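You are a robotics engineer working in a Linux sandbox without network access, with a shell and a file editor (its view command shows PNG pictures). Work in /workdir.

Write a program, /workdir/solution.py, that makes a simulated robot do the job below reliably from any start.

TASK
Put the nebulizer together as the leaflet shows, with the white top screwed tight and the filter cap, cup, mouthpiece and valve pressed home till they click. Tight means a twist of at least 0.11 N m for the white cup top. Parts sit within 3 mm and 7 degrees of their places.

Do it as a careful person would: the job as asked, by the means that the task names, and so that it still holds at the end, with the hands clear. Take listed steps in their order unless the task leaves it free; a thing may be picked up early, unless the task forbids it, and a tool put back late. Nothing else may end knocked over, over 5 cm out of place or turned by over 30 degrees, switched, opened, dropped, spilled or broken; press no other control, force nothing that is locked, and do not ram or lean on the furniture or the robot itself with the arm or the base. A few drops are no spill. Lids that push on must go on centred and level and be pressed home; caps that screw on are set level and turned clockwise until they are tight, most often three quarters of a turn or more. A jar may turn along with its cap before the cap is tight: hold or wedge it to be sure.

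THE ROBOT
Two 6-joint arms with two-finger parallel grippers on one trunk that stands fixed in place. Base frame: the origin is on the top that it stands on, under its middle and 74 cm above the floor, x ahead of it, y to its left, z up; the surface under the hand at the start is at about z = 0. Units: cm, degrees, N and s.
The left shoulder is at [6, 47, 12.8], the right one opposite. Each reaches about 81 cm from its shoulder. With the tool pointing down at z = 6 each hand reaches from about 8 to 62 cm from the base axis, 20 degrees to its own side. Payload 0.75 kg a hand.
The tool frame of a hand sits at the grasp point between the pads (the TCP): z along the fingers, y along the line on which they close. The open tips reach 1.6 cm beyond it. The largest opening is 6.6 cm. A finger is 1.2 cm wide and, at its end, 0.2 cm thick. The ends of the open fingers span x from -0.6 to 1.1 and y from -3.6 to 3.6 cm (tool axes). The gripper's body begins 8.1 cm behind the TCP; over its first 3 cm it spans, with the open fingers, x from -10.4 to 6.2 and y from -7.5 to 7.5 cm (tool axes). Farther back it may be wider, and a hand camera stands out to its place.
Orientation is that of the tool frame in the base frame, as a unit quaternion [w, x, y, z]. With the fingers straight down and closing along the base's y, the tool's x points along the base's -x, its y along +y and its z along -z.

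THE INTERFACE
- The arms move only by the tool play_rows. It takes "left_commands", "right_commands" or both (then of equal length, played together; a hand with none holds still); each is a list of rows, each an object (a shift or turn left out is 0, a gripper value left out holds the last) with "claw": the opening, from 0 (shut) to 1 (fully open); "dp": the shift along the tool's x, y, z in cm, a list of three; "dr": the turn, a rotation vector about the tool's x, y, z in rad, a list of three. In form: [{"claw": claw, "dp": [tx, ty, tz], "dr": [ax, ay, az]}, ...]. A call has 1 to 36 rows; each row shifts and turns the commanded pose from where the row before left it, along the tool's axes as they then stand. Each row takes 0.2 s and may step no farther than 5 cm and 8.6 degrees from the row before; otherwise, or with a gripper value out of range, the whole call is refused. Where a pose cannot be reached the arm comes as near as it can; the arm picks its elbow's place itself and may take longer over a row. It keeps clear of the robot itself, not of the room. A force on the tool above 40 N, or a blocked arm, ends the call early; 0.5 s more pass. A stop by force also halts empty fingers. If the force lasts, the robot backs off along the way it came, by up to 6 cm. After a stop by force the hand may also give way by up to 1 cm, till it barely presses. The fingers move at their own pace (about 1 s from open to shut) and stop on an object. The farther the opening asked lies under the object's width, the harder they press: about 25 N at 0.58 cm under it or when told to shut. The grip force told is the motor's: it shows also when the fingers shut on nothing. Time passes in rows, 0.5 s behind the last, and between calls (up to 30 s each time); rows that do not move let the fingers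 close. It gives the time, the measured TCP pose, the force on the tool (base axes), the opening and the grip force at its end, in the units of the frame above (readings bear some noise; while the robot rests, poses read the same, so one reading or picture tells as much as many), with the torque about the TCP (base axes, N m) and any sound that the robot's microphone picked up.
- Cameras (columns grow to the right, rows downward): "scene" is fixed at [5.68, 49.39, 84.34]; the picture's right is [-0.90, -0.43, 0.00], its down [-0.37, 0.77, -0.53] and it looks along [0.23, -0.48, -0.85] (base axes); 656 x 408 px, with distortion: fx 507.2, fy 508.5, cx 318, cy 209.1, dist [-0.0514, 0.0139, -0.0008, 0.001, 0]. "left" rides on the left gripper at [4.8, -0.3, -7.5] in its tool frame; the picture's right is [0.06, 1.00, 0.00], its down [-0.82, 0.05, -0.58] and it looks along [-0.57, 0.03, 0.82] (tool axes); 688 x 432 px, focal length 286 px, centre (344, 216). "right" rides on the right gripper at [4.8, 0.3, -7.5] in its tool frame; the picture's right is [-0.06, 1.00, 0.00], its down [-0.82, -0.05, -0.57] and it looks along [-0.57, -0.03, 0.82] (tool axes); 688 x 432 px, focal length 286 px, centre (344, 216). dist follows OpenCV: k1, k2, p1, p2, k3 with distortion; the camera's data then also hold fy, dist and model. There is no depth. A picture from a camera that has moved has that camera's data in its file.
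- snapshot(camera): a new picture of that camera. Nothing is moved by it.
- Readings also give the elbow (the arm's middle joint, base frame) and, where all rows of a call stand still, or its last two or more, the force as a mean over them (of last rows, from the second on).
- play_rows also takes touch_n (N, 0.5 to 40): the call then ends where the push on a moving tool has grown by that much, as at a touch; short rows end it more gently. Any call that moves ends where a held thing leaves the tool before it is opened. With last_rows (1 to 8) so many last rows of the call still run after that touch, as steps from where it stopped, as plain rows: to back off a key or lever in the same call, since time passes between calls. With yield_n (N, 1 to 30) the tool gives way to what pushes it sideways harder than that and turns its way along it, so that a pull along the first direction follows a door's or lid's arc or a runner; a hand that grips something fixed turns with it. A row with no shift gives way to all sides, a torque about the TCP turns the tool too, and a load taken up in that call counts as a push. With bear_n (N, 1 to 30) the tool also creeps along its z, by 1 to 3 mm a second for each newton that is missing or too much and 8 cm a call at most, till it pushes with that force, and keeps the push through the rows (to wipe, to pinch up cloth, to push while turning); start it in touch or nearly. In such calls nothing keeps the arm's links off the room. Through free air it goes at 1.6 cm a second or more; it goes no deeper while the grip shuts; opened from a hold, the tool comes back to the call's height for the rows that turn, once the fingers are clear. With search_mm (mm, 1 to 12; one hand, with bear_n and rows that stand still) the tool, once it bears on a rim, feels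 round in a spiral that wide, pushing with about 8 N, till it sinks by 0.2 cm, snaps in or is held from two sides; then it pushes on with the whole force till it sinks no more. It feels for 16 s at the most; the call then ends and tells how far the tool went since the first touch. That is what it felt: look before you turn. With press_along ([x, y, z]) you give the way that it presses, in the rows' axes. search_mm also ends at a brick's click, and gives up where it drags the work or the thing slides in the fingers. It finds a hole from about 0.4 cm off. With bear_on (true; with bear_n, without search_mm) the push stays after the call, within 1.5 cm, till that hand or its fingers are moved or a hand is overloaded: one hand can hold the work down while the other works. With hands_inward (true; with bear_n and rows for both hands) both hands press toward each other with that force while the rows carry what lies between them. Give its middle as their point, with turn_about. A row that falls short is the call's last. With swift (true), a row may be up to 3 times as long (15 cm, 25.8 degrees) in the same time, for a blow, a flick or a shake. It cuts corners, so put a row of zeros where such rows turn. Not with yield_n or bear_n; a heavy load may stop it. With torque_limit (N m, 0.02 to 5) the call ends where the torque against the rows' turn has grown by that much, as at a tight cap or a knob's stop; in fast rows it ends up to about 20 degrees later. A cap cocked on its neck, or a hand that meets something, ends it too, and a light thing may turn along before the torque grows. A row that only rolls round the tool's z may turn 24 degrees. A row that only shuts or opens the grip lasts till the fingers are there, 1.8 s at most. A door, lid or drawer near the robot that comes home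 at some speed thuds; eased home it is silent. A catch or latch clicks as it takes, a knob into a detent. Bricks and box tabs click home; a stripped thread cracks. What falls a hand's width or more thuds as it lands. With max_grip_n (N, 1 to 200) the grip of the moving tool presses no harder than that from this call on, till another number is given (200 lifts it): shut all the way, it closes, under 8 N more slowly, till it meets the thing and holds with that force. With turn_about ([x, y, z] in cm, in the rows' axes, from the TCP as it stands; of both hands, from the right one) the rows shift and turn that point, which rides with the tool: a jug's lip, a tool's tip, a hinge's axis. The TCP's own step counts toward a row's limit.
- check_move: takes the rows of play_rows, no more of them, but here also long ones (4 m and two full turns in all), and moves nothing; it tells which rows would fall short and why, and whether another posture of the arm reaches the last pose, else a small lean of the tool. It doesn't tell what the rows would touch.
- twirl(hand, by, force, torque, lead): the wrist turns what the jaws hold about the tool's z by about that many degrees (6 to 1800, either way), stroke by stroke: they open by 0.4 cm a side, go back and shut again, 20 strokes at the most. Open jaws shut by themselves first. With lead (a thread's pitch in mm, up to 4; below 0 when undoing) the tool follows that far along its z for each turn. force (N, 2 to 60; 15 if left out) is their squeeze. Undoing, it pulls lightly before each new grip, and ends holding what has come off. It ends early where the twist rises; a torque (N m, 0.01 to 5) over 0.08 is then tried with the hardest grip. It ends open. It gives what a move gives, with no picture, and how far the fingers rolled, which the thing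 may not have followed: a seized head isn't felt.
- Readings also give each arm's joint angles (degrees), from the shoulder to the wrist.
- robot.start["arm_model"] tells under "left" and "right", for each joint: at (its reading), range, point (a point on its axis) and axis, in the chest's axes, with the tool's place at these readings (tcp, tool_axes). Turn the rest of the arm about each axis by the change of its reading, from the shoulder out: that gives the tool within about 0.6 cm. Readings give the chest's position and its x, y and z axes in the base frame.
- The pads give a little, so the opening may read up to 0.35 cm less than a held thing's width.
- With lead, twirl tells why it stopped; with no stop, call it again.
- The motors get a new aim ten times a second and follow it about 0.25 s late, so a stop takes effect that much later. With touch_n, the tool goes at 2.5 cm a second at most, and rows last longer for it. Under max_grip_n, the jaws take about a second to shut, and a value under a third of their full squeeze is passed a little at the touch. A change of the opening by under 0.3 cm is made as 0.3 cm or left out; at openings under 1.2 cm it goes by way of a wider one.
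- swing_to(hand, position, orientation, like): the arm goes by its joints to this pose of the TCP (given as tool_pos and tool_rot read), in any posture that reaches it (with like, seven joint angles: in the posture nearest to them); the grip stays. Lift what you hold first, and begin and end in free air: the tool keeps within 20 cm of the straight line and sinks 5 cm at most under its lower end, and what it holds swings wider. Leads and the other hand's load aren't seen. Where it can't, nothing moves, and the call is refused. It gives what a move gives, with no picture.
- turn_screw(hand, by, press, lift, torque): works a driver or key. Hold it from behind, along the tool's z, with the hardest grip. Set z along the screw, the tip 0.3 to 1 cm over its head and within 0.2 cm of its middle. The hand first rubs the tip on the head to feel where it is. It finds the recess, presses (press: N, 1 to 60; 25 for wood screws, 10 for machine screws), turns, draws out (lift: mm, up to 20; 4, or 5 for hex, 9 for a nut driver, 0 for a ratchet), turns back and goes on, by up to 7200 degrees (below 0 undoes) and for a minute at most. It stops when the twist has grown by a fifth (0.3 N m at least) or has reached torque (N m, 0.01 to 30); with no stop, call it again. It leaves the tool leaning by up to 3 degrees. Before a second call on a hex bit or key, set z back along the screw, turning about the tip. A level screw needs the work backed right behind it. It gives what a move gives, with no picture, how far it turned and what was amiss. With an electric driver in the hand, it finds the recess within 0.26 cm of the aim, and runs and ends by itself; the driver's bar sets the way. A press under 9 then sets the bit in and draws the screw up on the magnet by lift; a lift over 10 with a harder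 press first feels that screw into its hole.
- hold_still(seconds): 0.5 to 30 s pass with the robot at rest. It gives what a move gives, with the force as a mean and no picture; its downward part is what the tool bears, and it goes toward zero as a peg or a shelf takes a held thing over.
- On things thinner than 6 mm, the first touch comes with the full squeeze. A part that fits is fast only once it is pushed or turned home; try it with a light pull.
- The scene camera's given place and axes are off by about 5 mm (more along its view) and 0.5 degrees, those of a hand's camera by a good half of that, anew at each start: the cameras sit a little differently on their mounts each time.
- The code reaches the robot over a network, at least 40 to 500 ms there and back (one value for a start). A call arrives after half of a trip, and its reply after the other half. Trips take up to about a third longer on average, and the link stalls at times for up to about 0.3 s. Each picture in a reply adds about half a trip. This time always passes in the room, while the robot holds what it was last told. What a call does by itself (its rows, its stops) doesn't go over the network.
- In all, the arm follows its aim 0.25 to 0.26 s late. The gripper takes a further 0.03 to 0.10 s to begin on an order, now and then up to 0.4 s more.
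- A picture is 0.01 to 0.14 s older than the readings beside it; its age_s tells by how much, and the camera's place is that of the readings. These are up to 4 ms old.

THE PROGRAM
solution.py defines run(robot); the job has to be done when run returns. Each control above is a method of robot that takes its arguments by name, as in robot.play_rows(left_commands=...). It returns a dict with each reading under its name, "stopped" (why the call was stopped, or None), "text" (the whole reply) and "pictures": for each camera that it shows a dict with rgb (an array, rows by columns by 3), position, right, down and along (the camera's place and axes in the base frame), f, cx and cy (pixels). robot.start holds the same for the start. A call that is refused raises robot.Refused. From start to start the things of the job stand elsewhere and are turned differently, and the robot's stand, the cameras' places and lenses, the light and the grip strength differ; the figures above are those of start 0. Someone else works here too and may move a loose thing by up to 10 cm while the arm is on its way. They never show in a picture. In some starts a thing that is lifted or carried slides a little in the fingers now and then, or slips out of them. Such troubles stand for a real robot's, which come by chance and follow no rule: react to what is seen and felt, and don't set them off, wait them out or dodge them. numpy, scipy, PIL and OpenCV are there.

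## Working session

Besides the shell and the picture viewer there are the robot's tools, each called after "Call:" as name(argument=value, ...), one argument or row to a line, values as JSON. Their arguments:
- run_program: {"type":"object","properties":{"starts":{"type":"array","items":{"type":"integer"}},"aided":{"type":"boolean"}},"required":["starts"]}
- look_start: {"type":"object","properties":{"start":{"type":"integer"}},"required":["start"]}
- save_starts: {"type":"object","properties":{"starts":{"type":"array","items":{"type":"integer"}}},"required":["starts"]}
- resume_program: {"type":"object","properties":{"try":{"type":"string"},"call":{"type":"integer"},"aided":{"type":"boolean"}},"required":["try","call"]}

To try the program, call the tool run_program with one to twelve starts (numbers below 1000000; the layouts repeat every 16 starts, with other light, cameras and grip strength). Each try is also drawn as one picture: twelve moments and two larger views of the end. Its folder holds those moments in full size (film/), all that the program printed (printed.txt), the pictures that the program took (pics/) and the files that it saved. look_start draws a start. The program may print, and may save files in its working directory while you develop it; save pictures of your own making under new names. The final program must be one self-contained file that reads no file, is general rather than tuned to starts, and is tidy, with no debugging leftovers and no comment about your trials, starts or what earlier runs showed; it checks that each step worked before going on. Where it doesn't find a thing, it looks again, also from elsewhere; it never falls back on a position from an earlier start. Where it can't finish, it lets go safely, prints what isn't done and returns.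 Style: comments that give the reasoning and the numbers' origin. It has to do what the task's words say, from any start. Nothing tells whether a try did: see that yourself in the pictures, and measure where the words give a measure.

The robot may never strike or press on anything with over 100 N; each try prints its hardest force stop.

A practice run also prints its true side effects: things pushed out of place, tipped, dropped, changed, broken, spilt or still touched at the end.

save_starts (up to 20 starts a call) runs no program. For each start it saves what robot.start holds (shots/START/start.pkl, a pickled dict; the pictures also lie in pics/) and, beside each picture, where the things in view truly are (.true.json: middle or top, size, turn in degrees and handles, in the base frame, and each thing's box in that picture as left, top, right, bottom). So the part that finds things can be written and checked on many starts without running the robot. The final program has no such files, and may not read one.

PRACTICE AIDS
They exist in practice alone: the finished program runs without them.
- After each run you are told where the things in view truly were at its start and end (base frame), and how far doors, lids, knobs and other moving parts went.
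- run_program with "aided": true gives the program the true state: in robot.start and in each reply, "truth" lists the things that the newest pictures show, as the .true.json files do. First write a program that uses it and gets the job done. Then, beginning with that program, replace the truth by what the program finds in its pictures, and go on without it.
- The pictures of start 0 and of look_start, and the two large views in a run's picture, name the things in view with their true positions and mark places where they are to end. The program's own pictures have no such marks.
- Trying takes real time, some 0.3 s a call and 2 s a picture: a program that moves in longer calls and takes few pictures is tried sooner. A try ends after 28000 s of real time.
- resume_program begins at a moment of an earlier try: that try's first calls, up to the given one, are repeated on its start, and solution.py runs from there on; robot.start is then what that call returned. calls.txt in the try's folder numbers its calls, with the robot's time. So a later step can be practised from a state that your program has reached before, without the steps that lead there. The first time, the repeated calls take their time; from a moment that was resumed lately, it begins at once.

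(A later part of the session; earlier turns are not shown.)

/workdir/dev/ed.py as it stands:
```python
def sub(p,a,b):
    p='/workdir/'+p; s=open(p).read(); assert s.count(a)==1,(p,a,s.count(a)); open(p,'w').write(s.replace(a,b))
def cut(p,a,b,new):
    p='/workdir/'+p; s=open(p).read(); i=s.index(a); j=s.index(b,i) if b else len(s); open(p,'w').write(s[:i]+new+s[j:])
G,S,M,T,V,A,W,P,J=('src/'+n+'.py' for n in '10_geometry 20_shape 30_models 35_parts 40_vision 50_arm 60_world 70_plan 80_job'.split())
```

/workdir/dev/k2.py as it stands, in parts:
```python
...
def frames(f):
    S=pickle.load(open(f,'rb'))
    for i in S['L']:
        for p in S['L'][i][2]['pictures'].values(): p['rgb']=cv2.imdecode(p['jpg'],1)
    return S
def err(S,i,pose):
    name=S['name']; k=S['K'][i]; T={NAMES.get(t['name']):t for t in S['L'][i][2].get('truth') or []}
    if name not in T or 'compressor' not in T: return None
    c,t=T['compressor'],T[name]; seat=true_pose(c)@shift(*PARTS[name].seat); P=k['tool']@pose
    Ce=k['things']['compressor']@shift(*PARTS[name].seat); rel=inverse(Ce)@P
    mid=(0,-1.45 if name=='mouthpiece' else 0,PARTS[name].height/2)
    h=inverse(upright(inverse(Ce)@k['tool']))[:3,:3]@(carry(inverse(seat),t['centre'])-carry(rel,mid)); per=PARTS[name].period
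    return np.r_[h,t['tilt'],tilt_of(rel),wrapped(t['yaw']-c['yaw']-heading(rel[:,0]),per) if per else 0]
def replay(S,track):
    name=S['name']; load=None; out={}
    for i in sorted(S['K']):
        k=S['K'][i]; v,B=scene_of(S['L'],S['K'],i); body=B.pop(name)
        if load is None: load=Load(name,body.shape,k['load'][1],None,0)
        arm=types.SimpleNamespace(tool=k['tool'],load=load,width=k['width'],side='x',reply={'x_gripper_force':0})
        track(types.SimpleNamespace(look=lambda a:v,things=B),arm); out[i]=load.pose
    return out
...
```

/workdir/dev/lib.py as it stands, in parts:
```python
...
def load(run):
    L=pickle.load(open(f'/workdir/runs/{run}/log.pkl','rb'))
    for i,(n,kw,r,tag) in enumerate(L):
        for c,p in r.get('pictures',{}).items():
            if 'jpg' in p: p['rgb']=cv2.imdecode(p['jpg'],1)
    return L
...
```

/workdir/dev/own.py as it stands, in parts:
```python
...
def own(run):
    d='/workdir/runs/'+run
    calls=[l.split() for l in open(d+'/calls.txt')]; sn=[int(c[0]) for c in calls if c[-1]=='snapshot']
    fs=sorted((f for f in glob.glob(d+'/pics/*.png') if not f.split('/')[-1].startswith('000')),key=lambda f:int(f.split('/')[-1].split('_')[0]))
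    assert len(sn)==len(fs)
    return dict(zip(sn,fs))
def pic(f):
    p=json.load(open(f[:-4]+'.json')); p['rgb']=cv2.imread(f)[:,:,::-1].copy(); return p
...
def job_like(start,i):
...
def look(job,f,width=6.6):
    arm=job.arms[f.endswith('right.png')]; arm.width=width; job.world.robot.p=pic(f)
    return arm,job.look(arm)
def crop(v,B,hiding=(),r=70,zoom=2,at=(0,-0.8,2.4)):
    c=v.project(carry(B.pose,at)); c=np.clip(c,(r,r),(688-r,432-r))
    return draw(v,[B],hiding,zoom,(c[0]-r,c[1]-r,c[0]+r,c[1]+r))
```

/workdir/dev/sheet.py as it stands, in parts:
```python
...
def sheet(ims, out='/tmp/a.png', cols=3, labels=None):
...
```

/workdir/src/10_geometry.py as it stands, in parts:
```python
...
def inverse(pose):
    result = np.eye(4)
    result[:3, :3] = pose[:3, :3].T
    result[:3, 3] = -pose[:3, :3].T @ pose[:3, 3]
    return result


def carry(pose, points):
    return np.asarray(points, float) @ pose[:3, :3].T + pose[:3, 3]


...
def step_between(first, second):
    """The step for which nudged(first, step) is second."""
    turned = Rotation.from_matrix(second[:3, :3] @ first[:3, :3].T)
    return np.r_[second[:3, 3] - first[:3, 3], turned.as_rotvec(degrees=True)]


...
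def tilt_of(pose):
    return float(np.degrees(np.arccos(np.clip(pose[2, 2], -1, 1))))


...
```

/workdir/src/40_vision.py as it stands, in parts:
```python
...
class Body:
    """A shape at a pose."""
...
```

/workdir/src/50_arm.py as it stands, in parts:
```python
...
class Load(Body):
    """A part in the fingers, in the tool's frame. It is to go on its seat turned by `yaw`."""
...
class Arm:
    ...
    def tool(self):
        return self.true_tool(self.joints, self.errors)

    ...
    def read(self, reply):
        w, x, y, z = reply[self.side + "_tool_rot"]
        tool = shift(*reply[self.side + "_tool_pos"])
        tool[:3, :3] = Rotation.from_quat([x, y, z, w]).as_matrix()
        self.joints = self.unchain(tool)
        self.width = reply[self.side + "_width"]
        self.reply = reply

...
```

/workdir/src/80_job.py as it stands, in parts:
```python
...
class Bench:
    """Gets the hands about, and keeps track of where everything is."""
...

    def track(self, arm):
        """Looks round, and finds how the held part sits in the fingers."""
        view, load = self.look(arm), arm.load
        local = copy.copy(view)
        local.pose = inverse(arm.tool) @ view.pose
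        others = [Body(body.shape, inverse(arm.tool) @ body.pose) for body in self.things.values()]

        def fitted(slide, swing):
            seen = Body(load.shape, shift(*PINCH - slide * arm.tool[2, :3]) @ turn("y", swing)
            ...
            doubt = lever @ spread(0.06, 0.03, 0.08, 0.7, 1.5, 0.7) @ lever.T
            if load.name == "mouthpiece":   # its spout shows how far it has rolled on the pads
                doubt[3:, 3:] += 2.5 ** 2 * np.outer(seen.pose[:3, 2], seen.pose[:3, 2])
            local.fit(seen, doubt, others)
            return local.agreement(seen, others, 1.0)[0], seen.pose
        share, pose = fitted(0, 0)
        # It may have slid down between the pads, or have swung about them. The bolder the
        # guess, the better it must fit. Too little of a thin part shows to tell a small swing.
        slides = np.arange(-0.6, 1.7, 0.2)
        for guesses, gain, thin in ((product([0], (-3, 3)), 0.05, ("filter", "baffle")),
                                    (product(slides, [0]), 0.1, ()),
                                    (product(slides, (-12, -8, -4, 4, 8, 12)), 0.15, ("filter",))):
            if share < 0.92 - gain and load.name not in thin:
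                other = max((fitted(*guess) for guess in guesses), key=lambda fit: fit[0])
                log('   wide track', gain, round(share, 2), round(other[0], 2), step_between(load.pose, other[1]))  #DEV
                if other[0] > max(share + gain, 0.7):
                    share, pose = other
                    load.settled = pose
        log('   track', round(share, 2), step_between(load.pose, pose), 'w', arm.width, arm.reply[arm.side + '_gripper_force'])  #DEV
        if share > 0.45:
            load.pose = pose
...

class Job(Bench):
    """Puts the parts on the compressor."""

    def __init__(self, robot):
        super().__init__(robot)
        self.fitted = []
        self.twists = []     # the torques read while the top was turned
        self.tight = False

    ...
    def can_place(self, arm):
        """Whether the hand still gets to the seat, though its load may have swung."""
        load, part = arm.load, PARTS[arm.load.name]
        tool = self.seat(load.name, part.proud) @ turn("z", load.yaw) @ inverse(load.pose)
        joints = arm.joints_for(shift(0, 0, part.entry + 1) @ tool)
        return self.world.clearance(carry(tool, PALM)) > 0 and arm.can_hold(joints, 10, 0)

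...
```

```bash
cd /workdir/dev && python3 - <<'EOF'
from ed import *
cut(J,'        slides = np.arange(-0.6, 1.7, 0.2)','            if share < 0.92 - gain','''        slides, swings = np.arange(-0.6, 1.7, 0.2), np.outer(np.arange(4, 41, 4), (-1, 1)).ravel()
        for guesses, gain, thin in ((product([0], (-3, 3)), 0.05, ("filter", "baffle")),
                                    (product(slides, [0]), 0.1, ()),
                                    (product(slides, swings[:6]), 0.15, ("filter",)),
                                    (product(slides, swings[6:]), 0.2, ("filter",))):
''')
EOF
cat > w9.py <<'EOF'
from own import *
import time
st,a,b,e=map(int,sys.argv[1:5]); O=own(f'027_start{st}'); job=job_like(st,365)
for c in O:
    if a<=c<b: arm,v=look(job,O[c],4.45)
body=job.things.pop('mouthpiece'); p0=inverse(arm.tool)@body.pose; p0[1,3]-=carry(p0,(0,0,2.8))[1]
arm.load=Load('mouthpiece',body.shape,p0,0); ims=[];lab=[]
for c in O:
    if b<=c<=e:
        arm.width=2.7; job.world.robot.p=pic(O[c]); t=time.time(); v=job.track(arm)
        if c==b: arm.load.settled=arm.load.pose
        print('>>>',c,'swing %.1f'%step_between(p0,arm.load.pose)[4],'pinch moved',carry(arm.load.pose,(0,0,2.8))-carry(p0,(0,0,2.8)),'tilt %.0f'%tilt_of(arm.tool@arm.load.pose),job.can_place(arm),'%.0fs'%(time.time()-t))
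        ims.append(crop(v,Body(body.shape,arm.tool@arm.load.pose),r=100)); lab.append(c)
sheet(ims[:8],cols=4,labels=lab)
EOF
python3 w9.py 210 376 385 385 | grep -v look; python3 w9.py 219 415 424 470 | grep -v look
```

```text
   wide track 0.05 0.82 0.83 [-0.02 -0.01 -0.04  0.39 -1.04 -1.45]
   track 0.82 [ 0.01 -0.01 -0.02  0.46 -0.41 -1.37] w 2.7 0.1
>>> 385 swing -0.4 pinch moved [ 0.03 -0.   -0.01] tilt 1 True 0s
   wide track 0.05 0.14 0.2 [ 0.13 -0.   -0.07 -1.35  3.   -3.48]
   wide track 0.1 0.14 0.36 [ 0.56 -0.03  1.27 -0.3   0.58 -1.35]
   wide track 0.15 0.14 0.62 [ -0.14  -0.04   0.95  -1.22 -12.36  -5.79]
   wide track 0.2 0.14 0.81 [ -0.5   -0.03   0.83  -1.09 -19.73  -7.22]
   track 0.81 [ -0.5   -0.03   0.83  -1.09 -19.73  -7.22] w 2.7 0.1
>>> 424 swing -19.7 pinch moved [ 0.45 -0.02  0.66] tilt 19 False 6s
   nudged? top 0.2 0.93
   wide track 0.05 0.75 0.73 [-0.11 -0.    0.05  0.11 -2.12  1.48]
   wide track 0.1 0.75 0.75 [-0.07 -0.01  0.06  0.23 -1.48  1.57]
   wide track 0.15 0.75 0.73 [-0.19 -0.01  0.04  0.14 -3.38  1.52]
   track 0.75 [-0.07 -0.01  0.06  0.23 -1.48  1.57] w 2.7 0.1
>>> 426 swing -21.2 pinch moved [ 0.45 -0.02  0.72] tilt 21 False 2s
   wide track 0.05 0.83 0.8 [-0.03  0.05 -0.01 -0.63 -0.64 -0.23]
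   track 0.83 [ 0.01  0.04 -0.   -0.49  0.16 -0.19] w 2.7 0.1
>>> 428 swing -21.1 pinch moved [ 0.46 -0.    0.72] tilt 20 False 0s
   nudged? top 0.59 0.45
   wide track 0.05 0.76 0.73 [-0.06 -0.01 -0.01  0.09 -0.9   0.01]
   wide track 0.1 0.76 0.79 [-0.03 -0.01 -0.03  0.14 -0.44  0.13]
   wide track 0.15 0.76 0.75 [-0.06 -0.01  0.01  0.09 -0.87 -0.03]
   track 0.76 [ 0.01 -0.02  0.    0.19  0.16  0.13] w 2.7 0.1
>>> 430 swing -20.9 pinch moved [ 0.45 -0.01  0.72] tilt 20 False 2s
   nudged? top 0.57 0.56
   wide track 0.05 0.79 0.76 [-0.06  0.01 -0.01 -0.14 -1.   -0.16]
   wide track 0.1 0.79 0.79 [ 0.    0.   -0.   -0.04 -0.01 -0.05]
   track 0.79 [ 0.    0.   -0.   -0.04 -0.01 -0.05] w 2.7 0.1
>>> 432 swing -20.9 pinch moved [ 0.46 -0.01  0.72] tilt 21 False 0s
   nudged? top 0.55 0.61
   wide track 0.05 0.75 0.74 [-0.05  0.   -0.01 -0.1  -0.87 -0.1 ]
   wide track 0.1 0.75 0.77 [-0.02  0.   -0.03 -0.03 -0.51 -0.03]
   wide track 0.15 0.75 0.72 [-0.09  0.01 -0.05 -0.13 -1.54 -0.06]
   track 0.75 [ 0.01 -0.   -0.    0.05  0.06 -0.01] w 2.7 0.1
>>> 434 swing -20.8 pinch moved [ 0.46 -0.01  0.72] tilt 22 False 2s
   nudged? top 0.58 0.56
   wide track 0.05 0.75 0.74 [-0.05  0.   -0.02 -0.1  -0.86 -0.08]
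   wide track 0.1 0.75 0.76 [-0.03 -0.   -0.04 -0.04 -0.52  0.02]
   wide track 0.15 0.75 0.75 [-0.09  0.01 -0.05 -0.14 -1.47 -0.05]
   track 0.75 [ 0.01 -0.   -0.    0.01  0.16  0.04] w 2.7 0.1
>>> 436 swing -20.7 pinch moved [ 0.46 -0.02  0.72] tilt 22 False 2s
   nudged? top 0.53 0.53
   wide track 0.05 0.49 0.52 [ 0.03 -0.02 -0.05 -0.02  2.19  0.01]
   wide track 0.1 0.49 0.73 [-0.27 -0.01 -0.37  0.26 -2.69  0.25]
   wide track 0.15 0.73 0.82 [-0.39 -0.01 -0.42  0.37 -4.97  0.01]
   track 0.73 [-0.27 -0.01 -0.37  0.26 -2.69  0.25] w 2.7 0.1
>>> 443 swing -23.4 pinch moved [ 0.32 -0.02  0.35] tilt 25 False 2s
   wide track 0.05 0.72 0.74 [-0.11 -0.03 -0.02  0.51 -1.9  -0.09]
   wide track 0.1 0.72 0.75 [-0.08 -0.03 -0.03  0.46 -1.42 -0.04]
   wide track 0.15 0.72 0.75 [-0.1  -0.03 -0.01  0.49 -1.76 -0.09]
   wide track 0.2 0.72 0.55 [ 0.67  0.01  0.13  0.02 13.11  0.21]
   track 0.72 [-0.03 -0.02  0.    0.39 -0.47  0.  ] w 2.7 0.1
>>> 446 swing -23.8 pinch moved [ 0.32 -0.02  0.36] tilt 23 False 5s
   wide track 0.05 0.86 0.85 [-0.06  0.04 -0.03 -0.47 -1.27 -0.21]
   track 0.86 [-0.    0.04 -0.   -0.45 -0.17 -0.13] w 2.7 0.1
>>> 448 swing -24.0 pinch moved [ 0.32 -0.01  0.35] tilt 23 False 0s
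   nudged? top 0.62 0.65
   wide track 0.05 0.74 0.75 [-0.07 -0.01 -0.02  0.22 -1.19 -0.12]
   wide track 0.1 0.74 0.74 [-0.04 -0.02 -0.04  0.25 -0.79 -0.  ]
   wide track 0.15 0.74 0.74 [-0.09 -0.01 -0.05  0.18 -1.71 -0.09]
   track 0.74 [-0.   -0.02  0.    0.29  0.01  0.06] w 2.7 0.1
>>> 450 swing -24.0 pinch moved [ 0.32 -0.01  0.35] tilt 23 False 2s
   nudged? top 0.55 0.33
   wide track 0.05 0.75 0.77 [-0.06  0.01 -0.02 -0.05 -1.14 -0.16]
   wide track 0.1 0.75 0.76 [-0.06  0.01 -0.08 -0.14 -1.38 -0.1 ]
   wide track 0.15 0.75 0.77 [-0.08  0.01 -0.06 -0.1  -1.65 -0.19]
   track 0.75 [-0.01  0.   -0.   -0.   -0.19 -0.06] w 2.7 0.1
>>> 452 swing -24.2 pinch moved [ 0.32 -0.01  0.35] tilt 24 False 2s
   nudged? top 0.57 0.34
   wide track 0.05 0.73 0.76 [-0.05  0.   -0.02 -0.07 -0.96 -0.1 ]
   wide track 0.1 0.73 0.77 [-0.03  0.01 -0.03 -0.07 -0.62 -0.04]
   wide track 0.15 0.73 0.77 [-0.07  0.01 -0.02 -0.09 -1.18 -0.12]
   track 0.73 [ 0.01  0.    0.01 -0.07  0.2   0.02] w 2.7 0.1
>>> 454 swing -24.0 pinch moved [ 0.31 -0.01  0.36] tilt 24 False 2s
   wide track 0.05 0.74 0.77 [-0.06  0.   -0.03 -0.02 -1.11 -0.09]
   wide track 0.1 0.74 0.77 [-0.04  0.   -0.03 -0.02 -0.82 -0.05]
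   wide track 0.15 0.74 0.77 [-0.09  0.01 -0.06 -0.08 -1.65 -0.14]
   track 0.74 [ 0.01 -0.   -0.   -0.    0.09  0.05] w 2.7 0.1
>>> 456 swing -23.9 pinch moved [ 0.32 -0.01  0.36] tilt 24 False 2s
   wide track 0.05 0.76 0.8 [-0.13 -0.   -0.04  0.03 -2.18  0.11]
   wide track 0.1 0.76 0.79 [-0.13 -0.   -0.09  0.01 -2.35  0.23]
   wide track 0.15 0.76 0.8 [-0.16  0.   -0.07 -0.06 -2.83  0.1 ]
   track 0.76 [-0.05 -0.01 -0.01  0.11 -0.71  0.31] w 2.7 0.1
>>> 461 swing -24.6 pinch moved [ 0.3  -0.02  0.35] tilt 26 False 2s
   wide track 0.05 0.66 0.67 [-0.06  0.01 -0.02 -0.24 -1.07 -0.2 ]
   wide track 0.1 0.66 0.67 [-0.07  0.02 -0.06 -0.25 -1.39 -0.24]
   wide track 0.15 0.66 0.68 [-0.16 -0.02 -0.06  0.18 -2.71  0.01]
   wide track 0.2 0.66 0.5 [ -0.91   0.02  -0.36   0.1  -15.24  -1.18]
   track 0.66 [ 0.02  0.02  0.01 -0.34  0.37 -0.26] w 2.7 0.1
>>> 464 swing -24.2 pinch moved [ 0.3  -0.01  0.36] tilt 25 False 6s
   wide track 0.05 0.74 0.77 [-0.11 -0.   -0.04  0.04 -1.95  0.03]
   wide track 0.1 0.74 0.77 [-0.12  0.   -0.08  0.03 -2.23 -0.01]
   wide track 0.15 0.74 0.77 [-0.14  0.   -0.07  0.03 -2.58  0.01]
   track 0.74 [-0.02 -0.01 -0.01  0.09 -0.41  0.12] w 2.7 0.1
>>> 466 swing -24.7 pinch moved [ 0.3  -0.01  0.35] tilt 25 False 2s
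   nudged? top 0.58 0.43
   wide track 0.05 0.74 0.74 [-0.08 -0.   -0.02  0.13 -1.36 -0.12]
   wide track 0.1 0.74 0.74 [-0.03 -0.01 -0.02  0.17 -0.52  0.07]
   wide track 0.15 0.74 0.75 [-0.1  -0.   -0.03  0.08 -1.73 -0.12]
   track 0.74 [ 0.   -0.01  0.01  0.2   0.15  0.12] w 2.7 0.1
>>> 468 swing -24.5 pinch moved [ 0.29 -0.01  0.36] tilt 24 False 2s
   nudged? top 0.65 0.39
   wide track 0.05 0.74 0.77 [-0.08  0.01 -0.03 -0.1  -1.46 -0.19]
   wide track 0.1 0.74 0.76 [-0.08  0.01 -0.08 -0.12 -1.72 -0.15]
   wide track 0.15 0.74 0.78 [-0.16  0.02 -0.07 -0.15 -2.97 -0.32]
   track 0.74 [ 0.    0.    0.   -0.05  0.06 -0.03] w 2.7 0.1
>>> 470 swing -24.4 pinch moved [ 0.3  -0.01  0.36] tilt 24 False 2s
```

View /tmp/a.png

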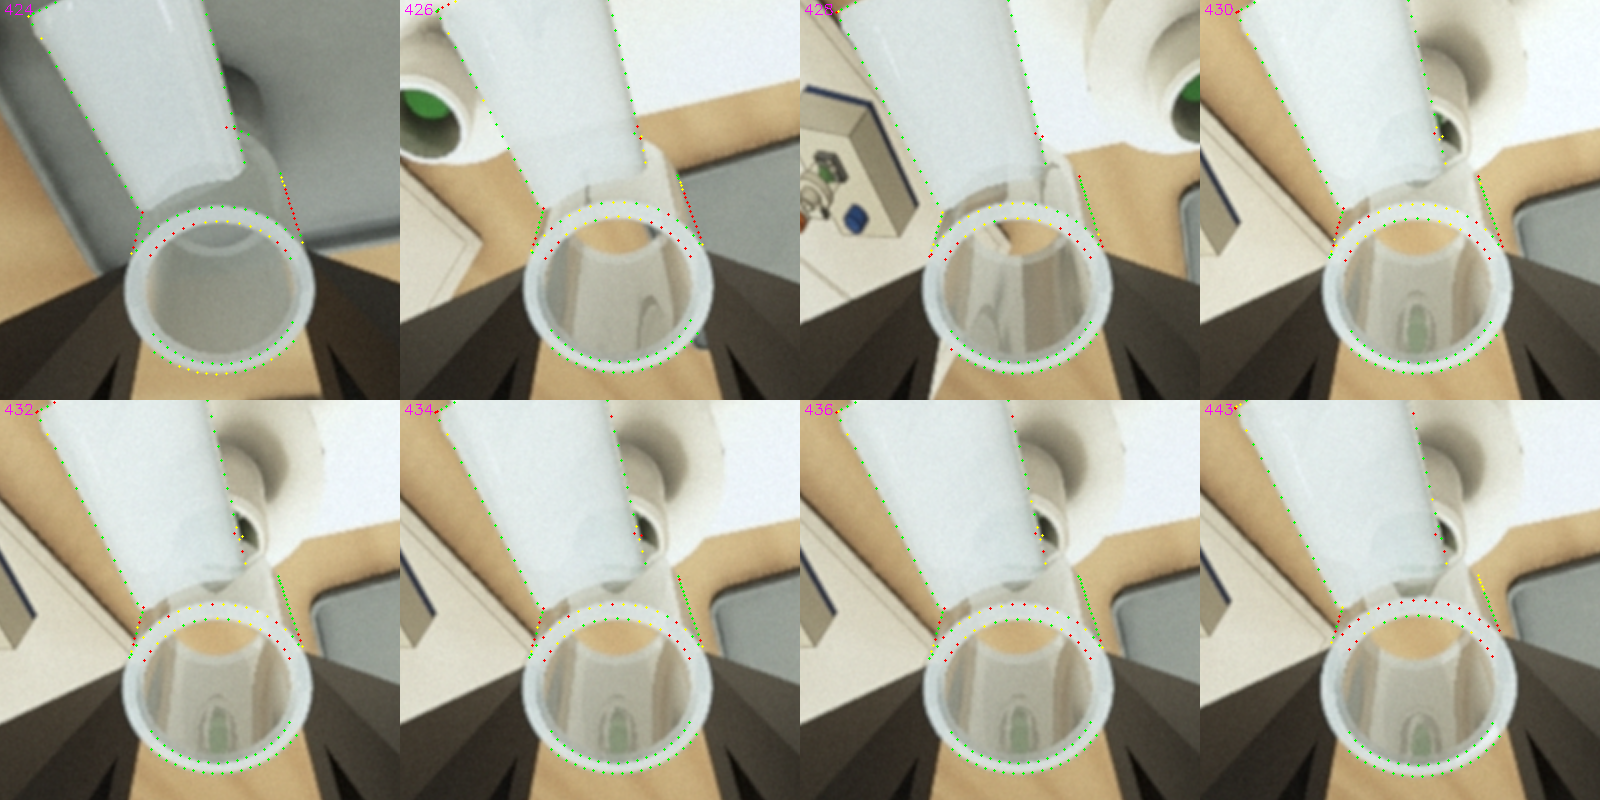

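```bash
cd /workdir/dev && cat k2.py; grep -n "share, pose = fitted" -A18 ../src/80_job.py; ls /tmp/held 2>/dev/null | wc -l
```

```text
"""replay in-hand tracking: python3 k2.py name variant [-v]"""
from lib import *
import types
QUIET.append(1)
def frames(f):
    S=pickle.load(open(f,'rb'))
    for i in S['L']:
        for p in S['L'][i][2]['pictures'].values(): p['rgb']=cv2.imdecode(p['jpg'],1)
    return S
def err(S,i,pose):
    name=S['name']; k=S['K'][i]; T={NAMES.get(t['name']):t for t in S['L'][i][2].get('truth') or []}
    if name not in T or 'compressor' not in T: return None
    c,t=T['compressor'],T[name]; seat=true_pose(c)@shift(*PARTS[name].seat); P=k['tool']@pose
    Ce=k['things']['compressor']@shift(*PARTS[name].seat); rel=inverse(Ce)@P
    mid=(0,-1.45 if name=='mouthpiece' else 0,PARTS[name].height/2)
    h=inverse(upright(inverse(Ce)@k['tool']))[:3,:3]@(carry(inverse(seat),t['centre'])-carry(rel,mid)); per=PARTS[name].period
    return np.r_[h,t['tilt'],tilt_of(rel),wrapped(t['yaw']-c['yaw']-heading(rel[:,0]),per) if per else 0]
def replay(S,track):
    name=S['name']; load=None; out={}
    for i in sorted(S['K']):
        k=S['K'][i]; v,B=scene_of(S['L'],S['K'],i); body=B.pop(name)
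        if load is None: load=Load(name,body.shape,k['load'][1],None,0)
        arm=types.SimpleNamespace(tool=k['tool'],load=load,width=k['width'],side='x',reply={'x_gripper_force':0})
        track(types.SimpleNamespace(look=lambda a:v,things=B),arm); out[i]=load.pose
    return out
if __name__=='__main__':
    name=sys.argv[1]; track=Bench.track
    if sys.argv[2]!='-': exec(open(sys.argv[2]).read())
    E=[]
    for f in sorted(glob.glob(f'/tmp/held/{name}_*')):
        S=frames(f); i=S['lined'][0]; S['K']={j:k for j,k in S['K'].items() if j<=i}; o=replay(S,track); e=err(S,i,o[i])
        if e is None: continue
        E.append(e)
        if '-v' in sys.argv and (np.hypot(*e[:2])>0.11 or abs(e[3]-e[4])>1.8 or (abs(e[5])>1.8 and name!='cup')): print(S['run'],i,e)
    E=np.array(E); print(name,len(E),'mean',E[:,:3].mean(0),'rms xyz',E[:,:3].std(0).round(3).tolist(),'tilt rms %.2f max %.1f'%(np.sqrt(np.mean((E[:,3]-E[:,4])**2)),np.abs(E[:,3]-E[:,4]).max()),'yaw rms %.2f'%np.sqrt(np.mean(E[:,5]**2)))
234:        share, pose = fitted(0, 0)
235-        # It may have slid down between the pads, or have swung about them. The bolder the
236-        # guess, the better it must fit. Too little of a thin part shows to tell a small swing.
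237-        slides, swings = np.arange(-0.6, 1.7, 0.2), np.outer(np.arange(4, 41, 4), (-1, 1)).ravel()
238-        for guesses, gain, thin in ((product([0], (-3, 3)), 0.05, ("filter", "baffle")),
239-                                    (product(slides, [0]), 0.1, ()),
240-                                    (product(slides, swings[:6]), 0.15, ("filter",)),
241-                                    (product(slides, swings[6:]), 0.2, ("filter",))):
242-            if share < 0.92 - gain and load.name not in thin:
243-                other = max((fitted(*guess) for guess in guesses), key=lambda fit: fit[0])
244-                log('   wide track', gain, round(share, 2), round(other[0], 2), step_between(load.pose, other[1]))  #DEV
245-                if other[0] > max(share + gain, 0.7):
246-                    share, pose = other
247-                    load.settled = pose
248-        log('   track', round(share, 2), step_between(load.pose, pose), 'w', arm.width, arm.reply[arm.side + '_gripper_force'])  #DEV
249-        if share > 0.45:
250-            load.pose = pose
251-        keep(self, arm, view)  #DEV
252-        return view
288
```

```bash
cd /workdir/dev && python3 - <<'EOF'
from ed import *
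sub(J,'''        share, pose = fitted(0, 0)
''','''        (share, pose), boldness = fitted(0, 0), 0
''')
sub(J,'''            if share < 0.92 - gain and load.name not in thin:
''','''            needed = max(share - boldness + gain, 0.7)
            if needed < 0.92 and load.name not in thin:
''')
sub(J,'''                if other[0] > max(share + gain, 0.7):
                    share, pose = other
''','''                if other[0] > needed:
                    (share, pose), boldness = other, gain
''')
EOF
sed -i "s/k\['load'\]\[1\],None,0)/k['load'][1],0)/" k2.py
cat > k3.py <<'EOF'
from k2 import *
import textwrap,lib
s=open('backup/src_v9/80_job.py').read(); s=textwrap.dedent(s[s.index('    def track('):s.index('class Job')]); d=dict(vars(lib)); exec(s,d); old=d['track']
for name in sys.argv[1:]:
    fs=sorted(glob.glob(f'/tmp/held/{name}_*'))
    for f in fs:
        S=frames(f); a=replay(S,old); b=replay(S,Bench.track); n=0
        for i in a:
            st=step_between(a[i],b[i])
            if (np.abs(st[:3]).max()>.1 or np.abs(st[3:5]).max()>1.5) and n<2: n+=1; print(name,S['run'],i,'lined',S['lined'][:1],st,'old',err(S,i,a[i]),'new',err(S,i,b[i]),flush=True)
    print(name,len(fs),'done',flush=True)
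EOF
(timeout 1500 python3 k3.py mouthpiece filter cap valve > /tmp/1.txt 2>&1 & timeout 1500 python3 k3.py cup baffle top > /tmp/2.txt 2>&1; wait); cat /tmp/1.txt /tmp/2.txt
```

```text
Still running in the background as job /tmp/bash_jobs.1000/b7a14a6268b7 (pid 5121).
```

```bash
ls /tmp/bash_jobs.1000/b7a14a6268b7; cat /tmp/bash_jobs.1000/b7a14a6268b7/rc; cat /tmp/1.txt /tmp/2.txt; pgrep -af k3.py
```

```text
pid
stderr
stdout
waiter
mouthpiece 022_start143 409 lined [409] [-0.11 -0.01  0.04  0.05 -1.06  0.11] old [-0.19  0.11 -0.13  3.    1.76 -1.29] new [-0.12  0.1  -0.06  3.    2.82 -1.2 ]
mouthpiece 022_start167 377 lined [387] [-0.07  0.02  0.12 -0.13 -0.45 -0.25] old [-0.04  0.01 -0.11  8.    6.98 -0.16] new [-0.01  0.02  0.03  8.    7.44 -0.39]
mouthpiece 022_start169 431 lined [422] [-0.23  0.   -0.11  0.05 -3.75 -0.22] old [-0.1   0.02  0.08  1.    2.74  1.57] new [-0.07  0.03 -0.02  1.    2.34  1.35]
mouthpiece 022_start169 434 lined [422] [-0.24  0.01 -0.14 -0.21 -3.99 -0.39] old [-0.08  0.    0.1   1.    4.21  0.99] new [-0.06  0.   -0.02  1.    0.54  0.49]
mouthpiece 42 done
filter 47 done
cap 022_start102 79 lined [85] [-0.07  0.01  0.15 -0.11 -1.16  0.04] old [-0.02  0.01 -0.06  2.    2.59  0.  ] new [0.07 0.01 0.06 2.   3.74 0.  ]
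cap 022_start102 81 lined [85] [-0.11  0.    0.14 -0.12 -4.44  0.04] old [-0.02 -0.06 -0.09  2.    0.98  0.  ] new [ 0.04 -0.06  0.01  2.    3.46  0.  ]
cap 022_start108 97 lined [87] [-0.05  0.    0.12  0.02  0.06 -0.  ] old [-0.06  0.04  0.01  1.    0.62  0.  ] new [0.01 0.04 0.12 1.   0.56 0.  ]
cap 022_start161 88 lined [79] [ 0.05 -0.   -0.1   0.05  0.21  0.  ] old [0.07 0.1  0.11 0.   1.33 0.  ] new [0.02 0.1  0.01 0.   1.12 0.  ]
cap 43 done
valve 34 done
cup 42 done
5128 timeout 1500 python3 k3.py cup baffle top
```

```bash
cd /workdir && ls && ls dev src && cat /tmp/1.txt /tmp/2.txt 2>/dev/null | tail -40; wc -l src/*
```

```text
dev
pics
runs
shots
solution.py
src
start0
dev:
a2.py
a3.py
a4.py
ba.py
backup
base.py
build.py
c1.py
c2.py
c3.py
cm.py
d1.py
d2.py
d3.py
d4.py
d5.py
e1.py
e2.py
e3.py
e4.py
e5.py
e6.py
e7.py
e8.py
ed.py
f1.py
f2.py
f3.py
f4.py
f5.py
f6.py
f7.py
f8.py
fin.py
g1.py
g2.py
g3.py
g4.py
g5.py
g6.py
h0.py
h1.py
h2.py
h3.py
j1.py
k1.py
k2.py
k3.py
keep
kin.pkl
kn.py
kv1.py
l1.py
lg.sh
lib.py
m1.py
m2.py
models_v0.py
mv.py
names.py
o1.py
own.py
p1.py
p2.py
p3.py
peek.py
poses2.pkl
pushes.py
pv.py
q1.py
q2.py
r1.py
r2.py
r3.py
rec.py
s1.py
s2.py
s3.py
s4.py
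sc.py
sheet.py
show.py
slides.py
t1.py
tb.sh
tr.py
tw.py
vision_v0.py
w1.py
w2.py
w3.py
w4.py
w5.py
w6.py
w7.py
w8.py
w9.py
x1.py
x2.py
x3.py
x4.py
y1.py
y2.py
z1.py
z2.py

src:
10_geometry.py
20_shape.py
30_models.py
35_parts.py
40_vision.py
50_arm.py
60_world.py
70_plan.py
80_job.py
mouthpiece 022_start143 409 lined [409] [-0.11 -0.01  0.04  0.05 -1.06  0.11] old [-0.19  0.11 -0.13  3.    1.76 -1.29] new [-0.12  0.1  -0.06  3.    2.82 -1.2 ]
mouthpiece 022_start167 377 lined [387] [-0.07  0.02  0.12 -0.13 -0.45 -0.25] old [-0.04  0.01 -0.11  8.    6.98 -0.16] new [-0.01  0.02  0.03  8.    7.44 -0.39]
mouthpiece 022_start169 431 lined [422] [-0.23  0.   -0.11  0.05 -3.75 -0.22] old [-0.1   0.02  0.08  1.    2.74  1.57] new [-0.07  0.03 -0.02  1.    2.34  1.35]
mouthpiece 022_start169 434 lined [422] [-0.24  0.01 -0.14 -0.21 -3.99 -0.39] old [-0.08  0.    0.1   1.    4.21  0.99] new [-0.06  0.   -0.02  1.    0.54  0.49]
mouthpiece 42 done
filter 47 done
cap 022_start102 79 lined [85] [-0.07  0.01  0.15 -0.11 -1.16  0.04] old [-0.02  0.01 -0.06  2.    2.59  0.  ] new [0.07 0.01 0.06 2.   3.74 0.  ]
cap 022_start102 81 lined [85] [-0.11  0.    0.14 -0.12 -4.44  0.04] old [-0.02 -0.06 -0.09  2.    0.98  0.  ] new [ 0.04 -0.06  0.01  2.    3.46  0.  ]
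cap 022_start108 97 lined [87] [-0.05  0.    0.12  0.02  0.06 -0.  ] old [-0.06  0.04  0.01  1.    0.62  0.  ] new [0.01 0.04 0.12 1.   0.56 0.  ]
cap 022_start161 88 lined [79] [ 0.05 -0.   -0.1   0.05  0.21  0.  ] old [0.07 0.1  0.11 0.   1.33 0.  ] new [0.02 0.1  0.01 0.   1.12 0.  ]
cap 43 done
valve 34 done
cup 42 done
   96 src/10_geometry.py
  174 src/20_shape.py
  219 src/30_models.py
   37 src/35_parts.py
  191 src/40_vision.py
  283 src/50_arm.py
  196 src/60_world.py
  171 src/70_plan.py
  663 src/80_job.py
 2030 total
```

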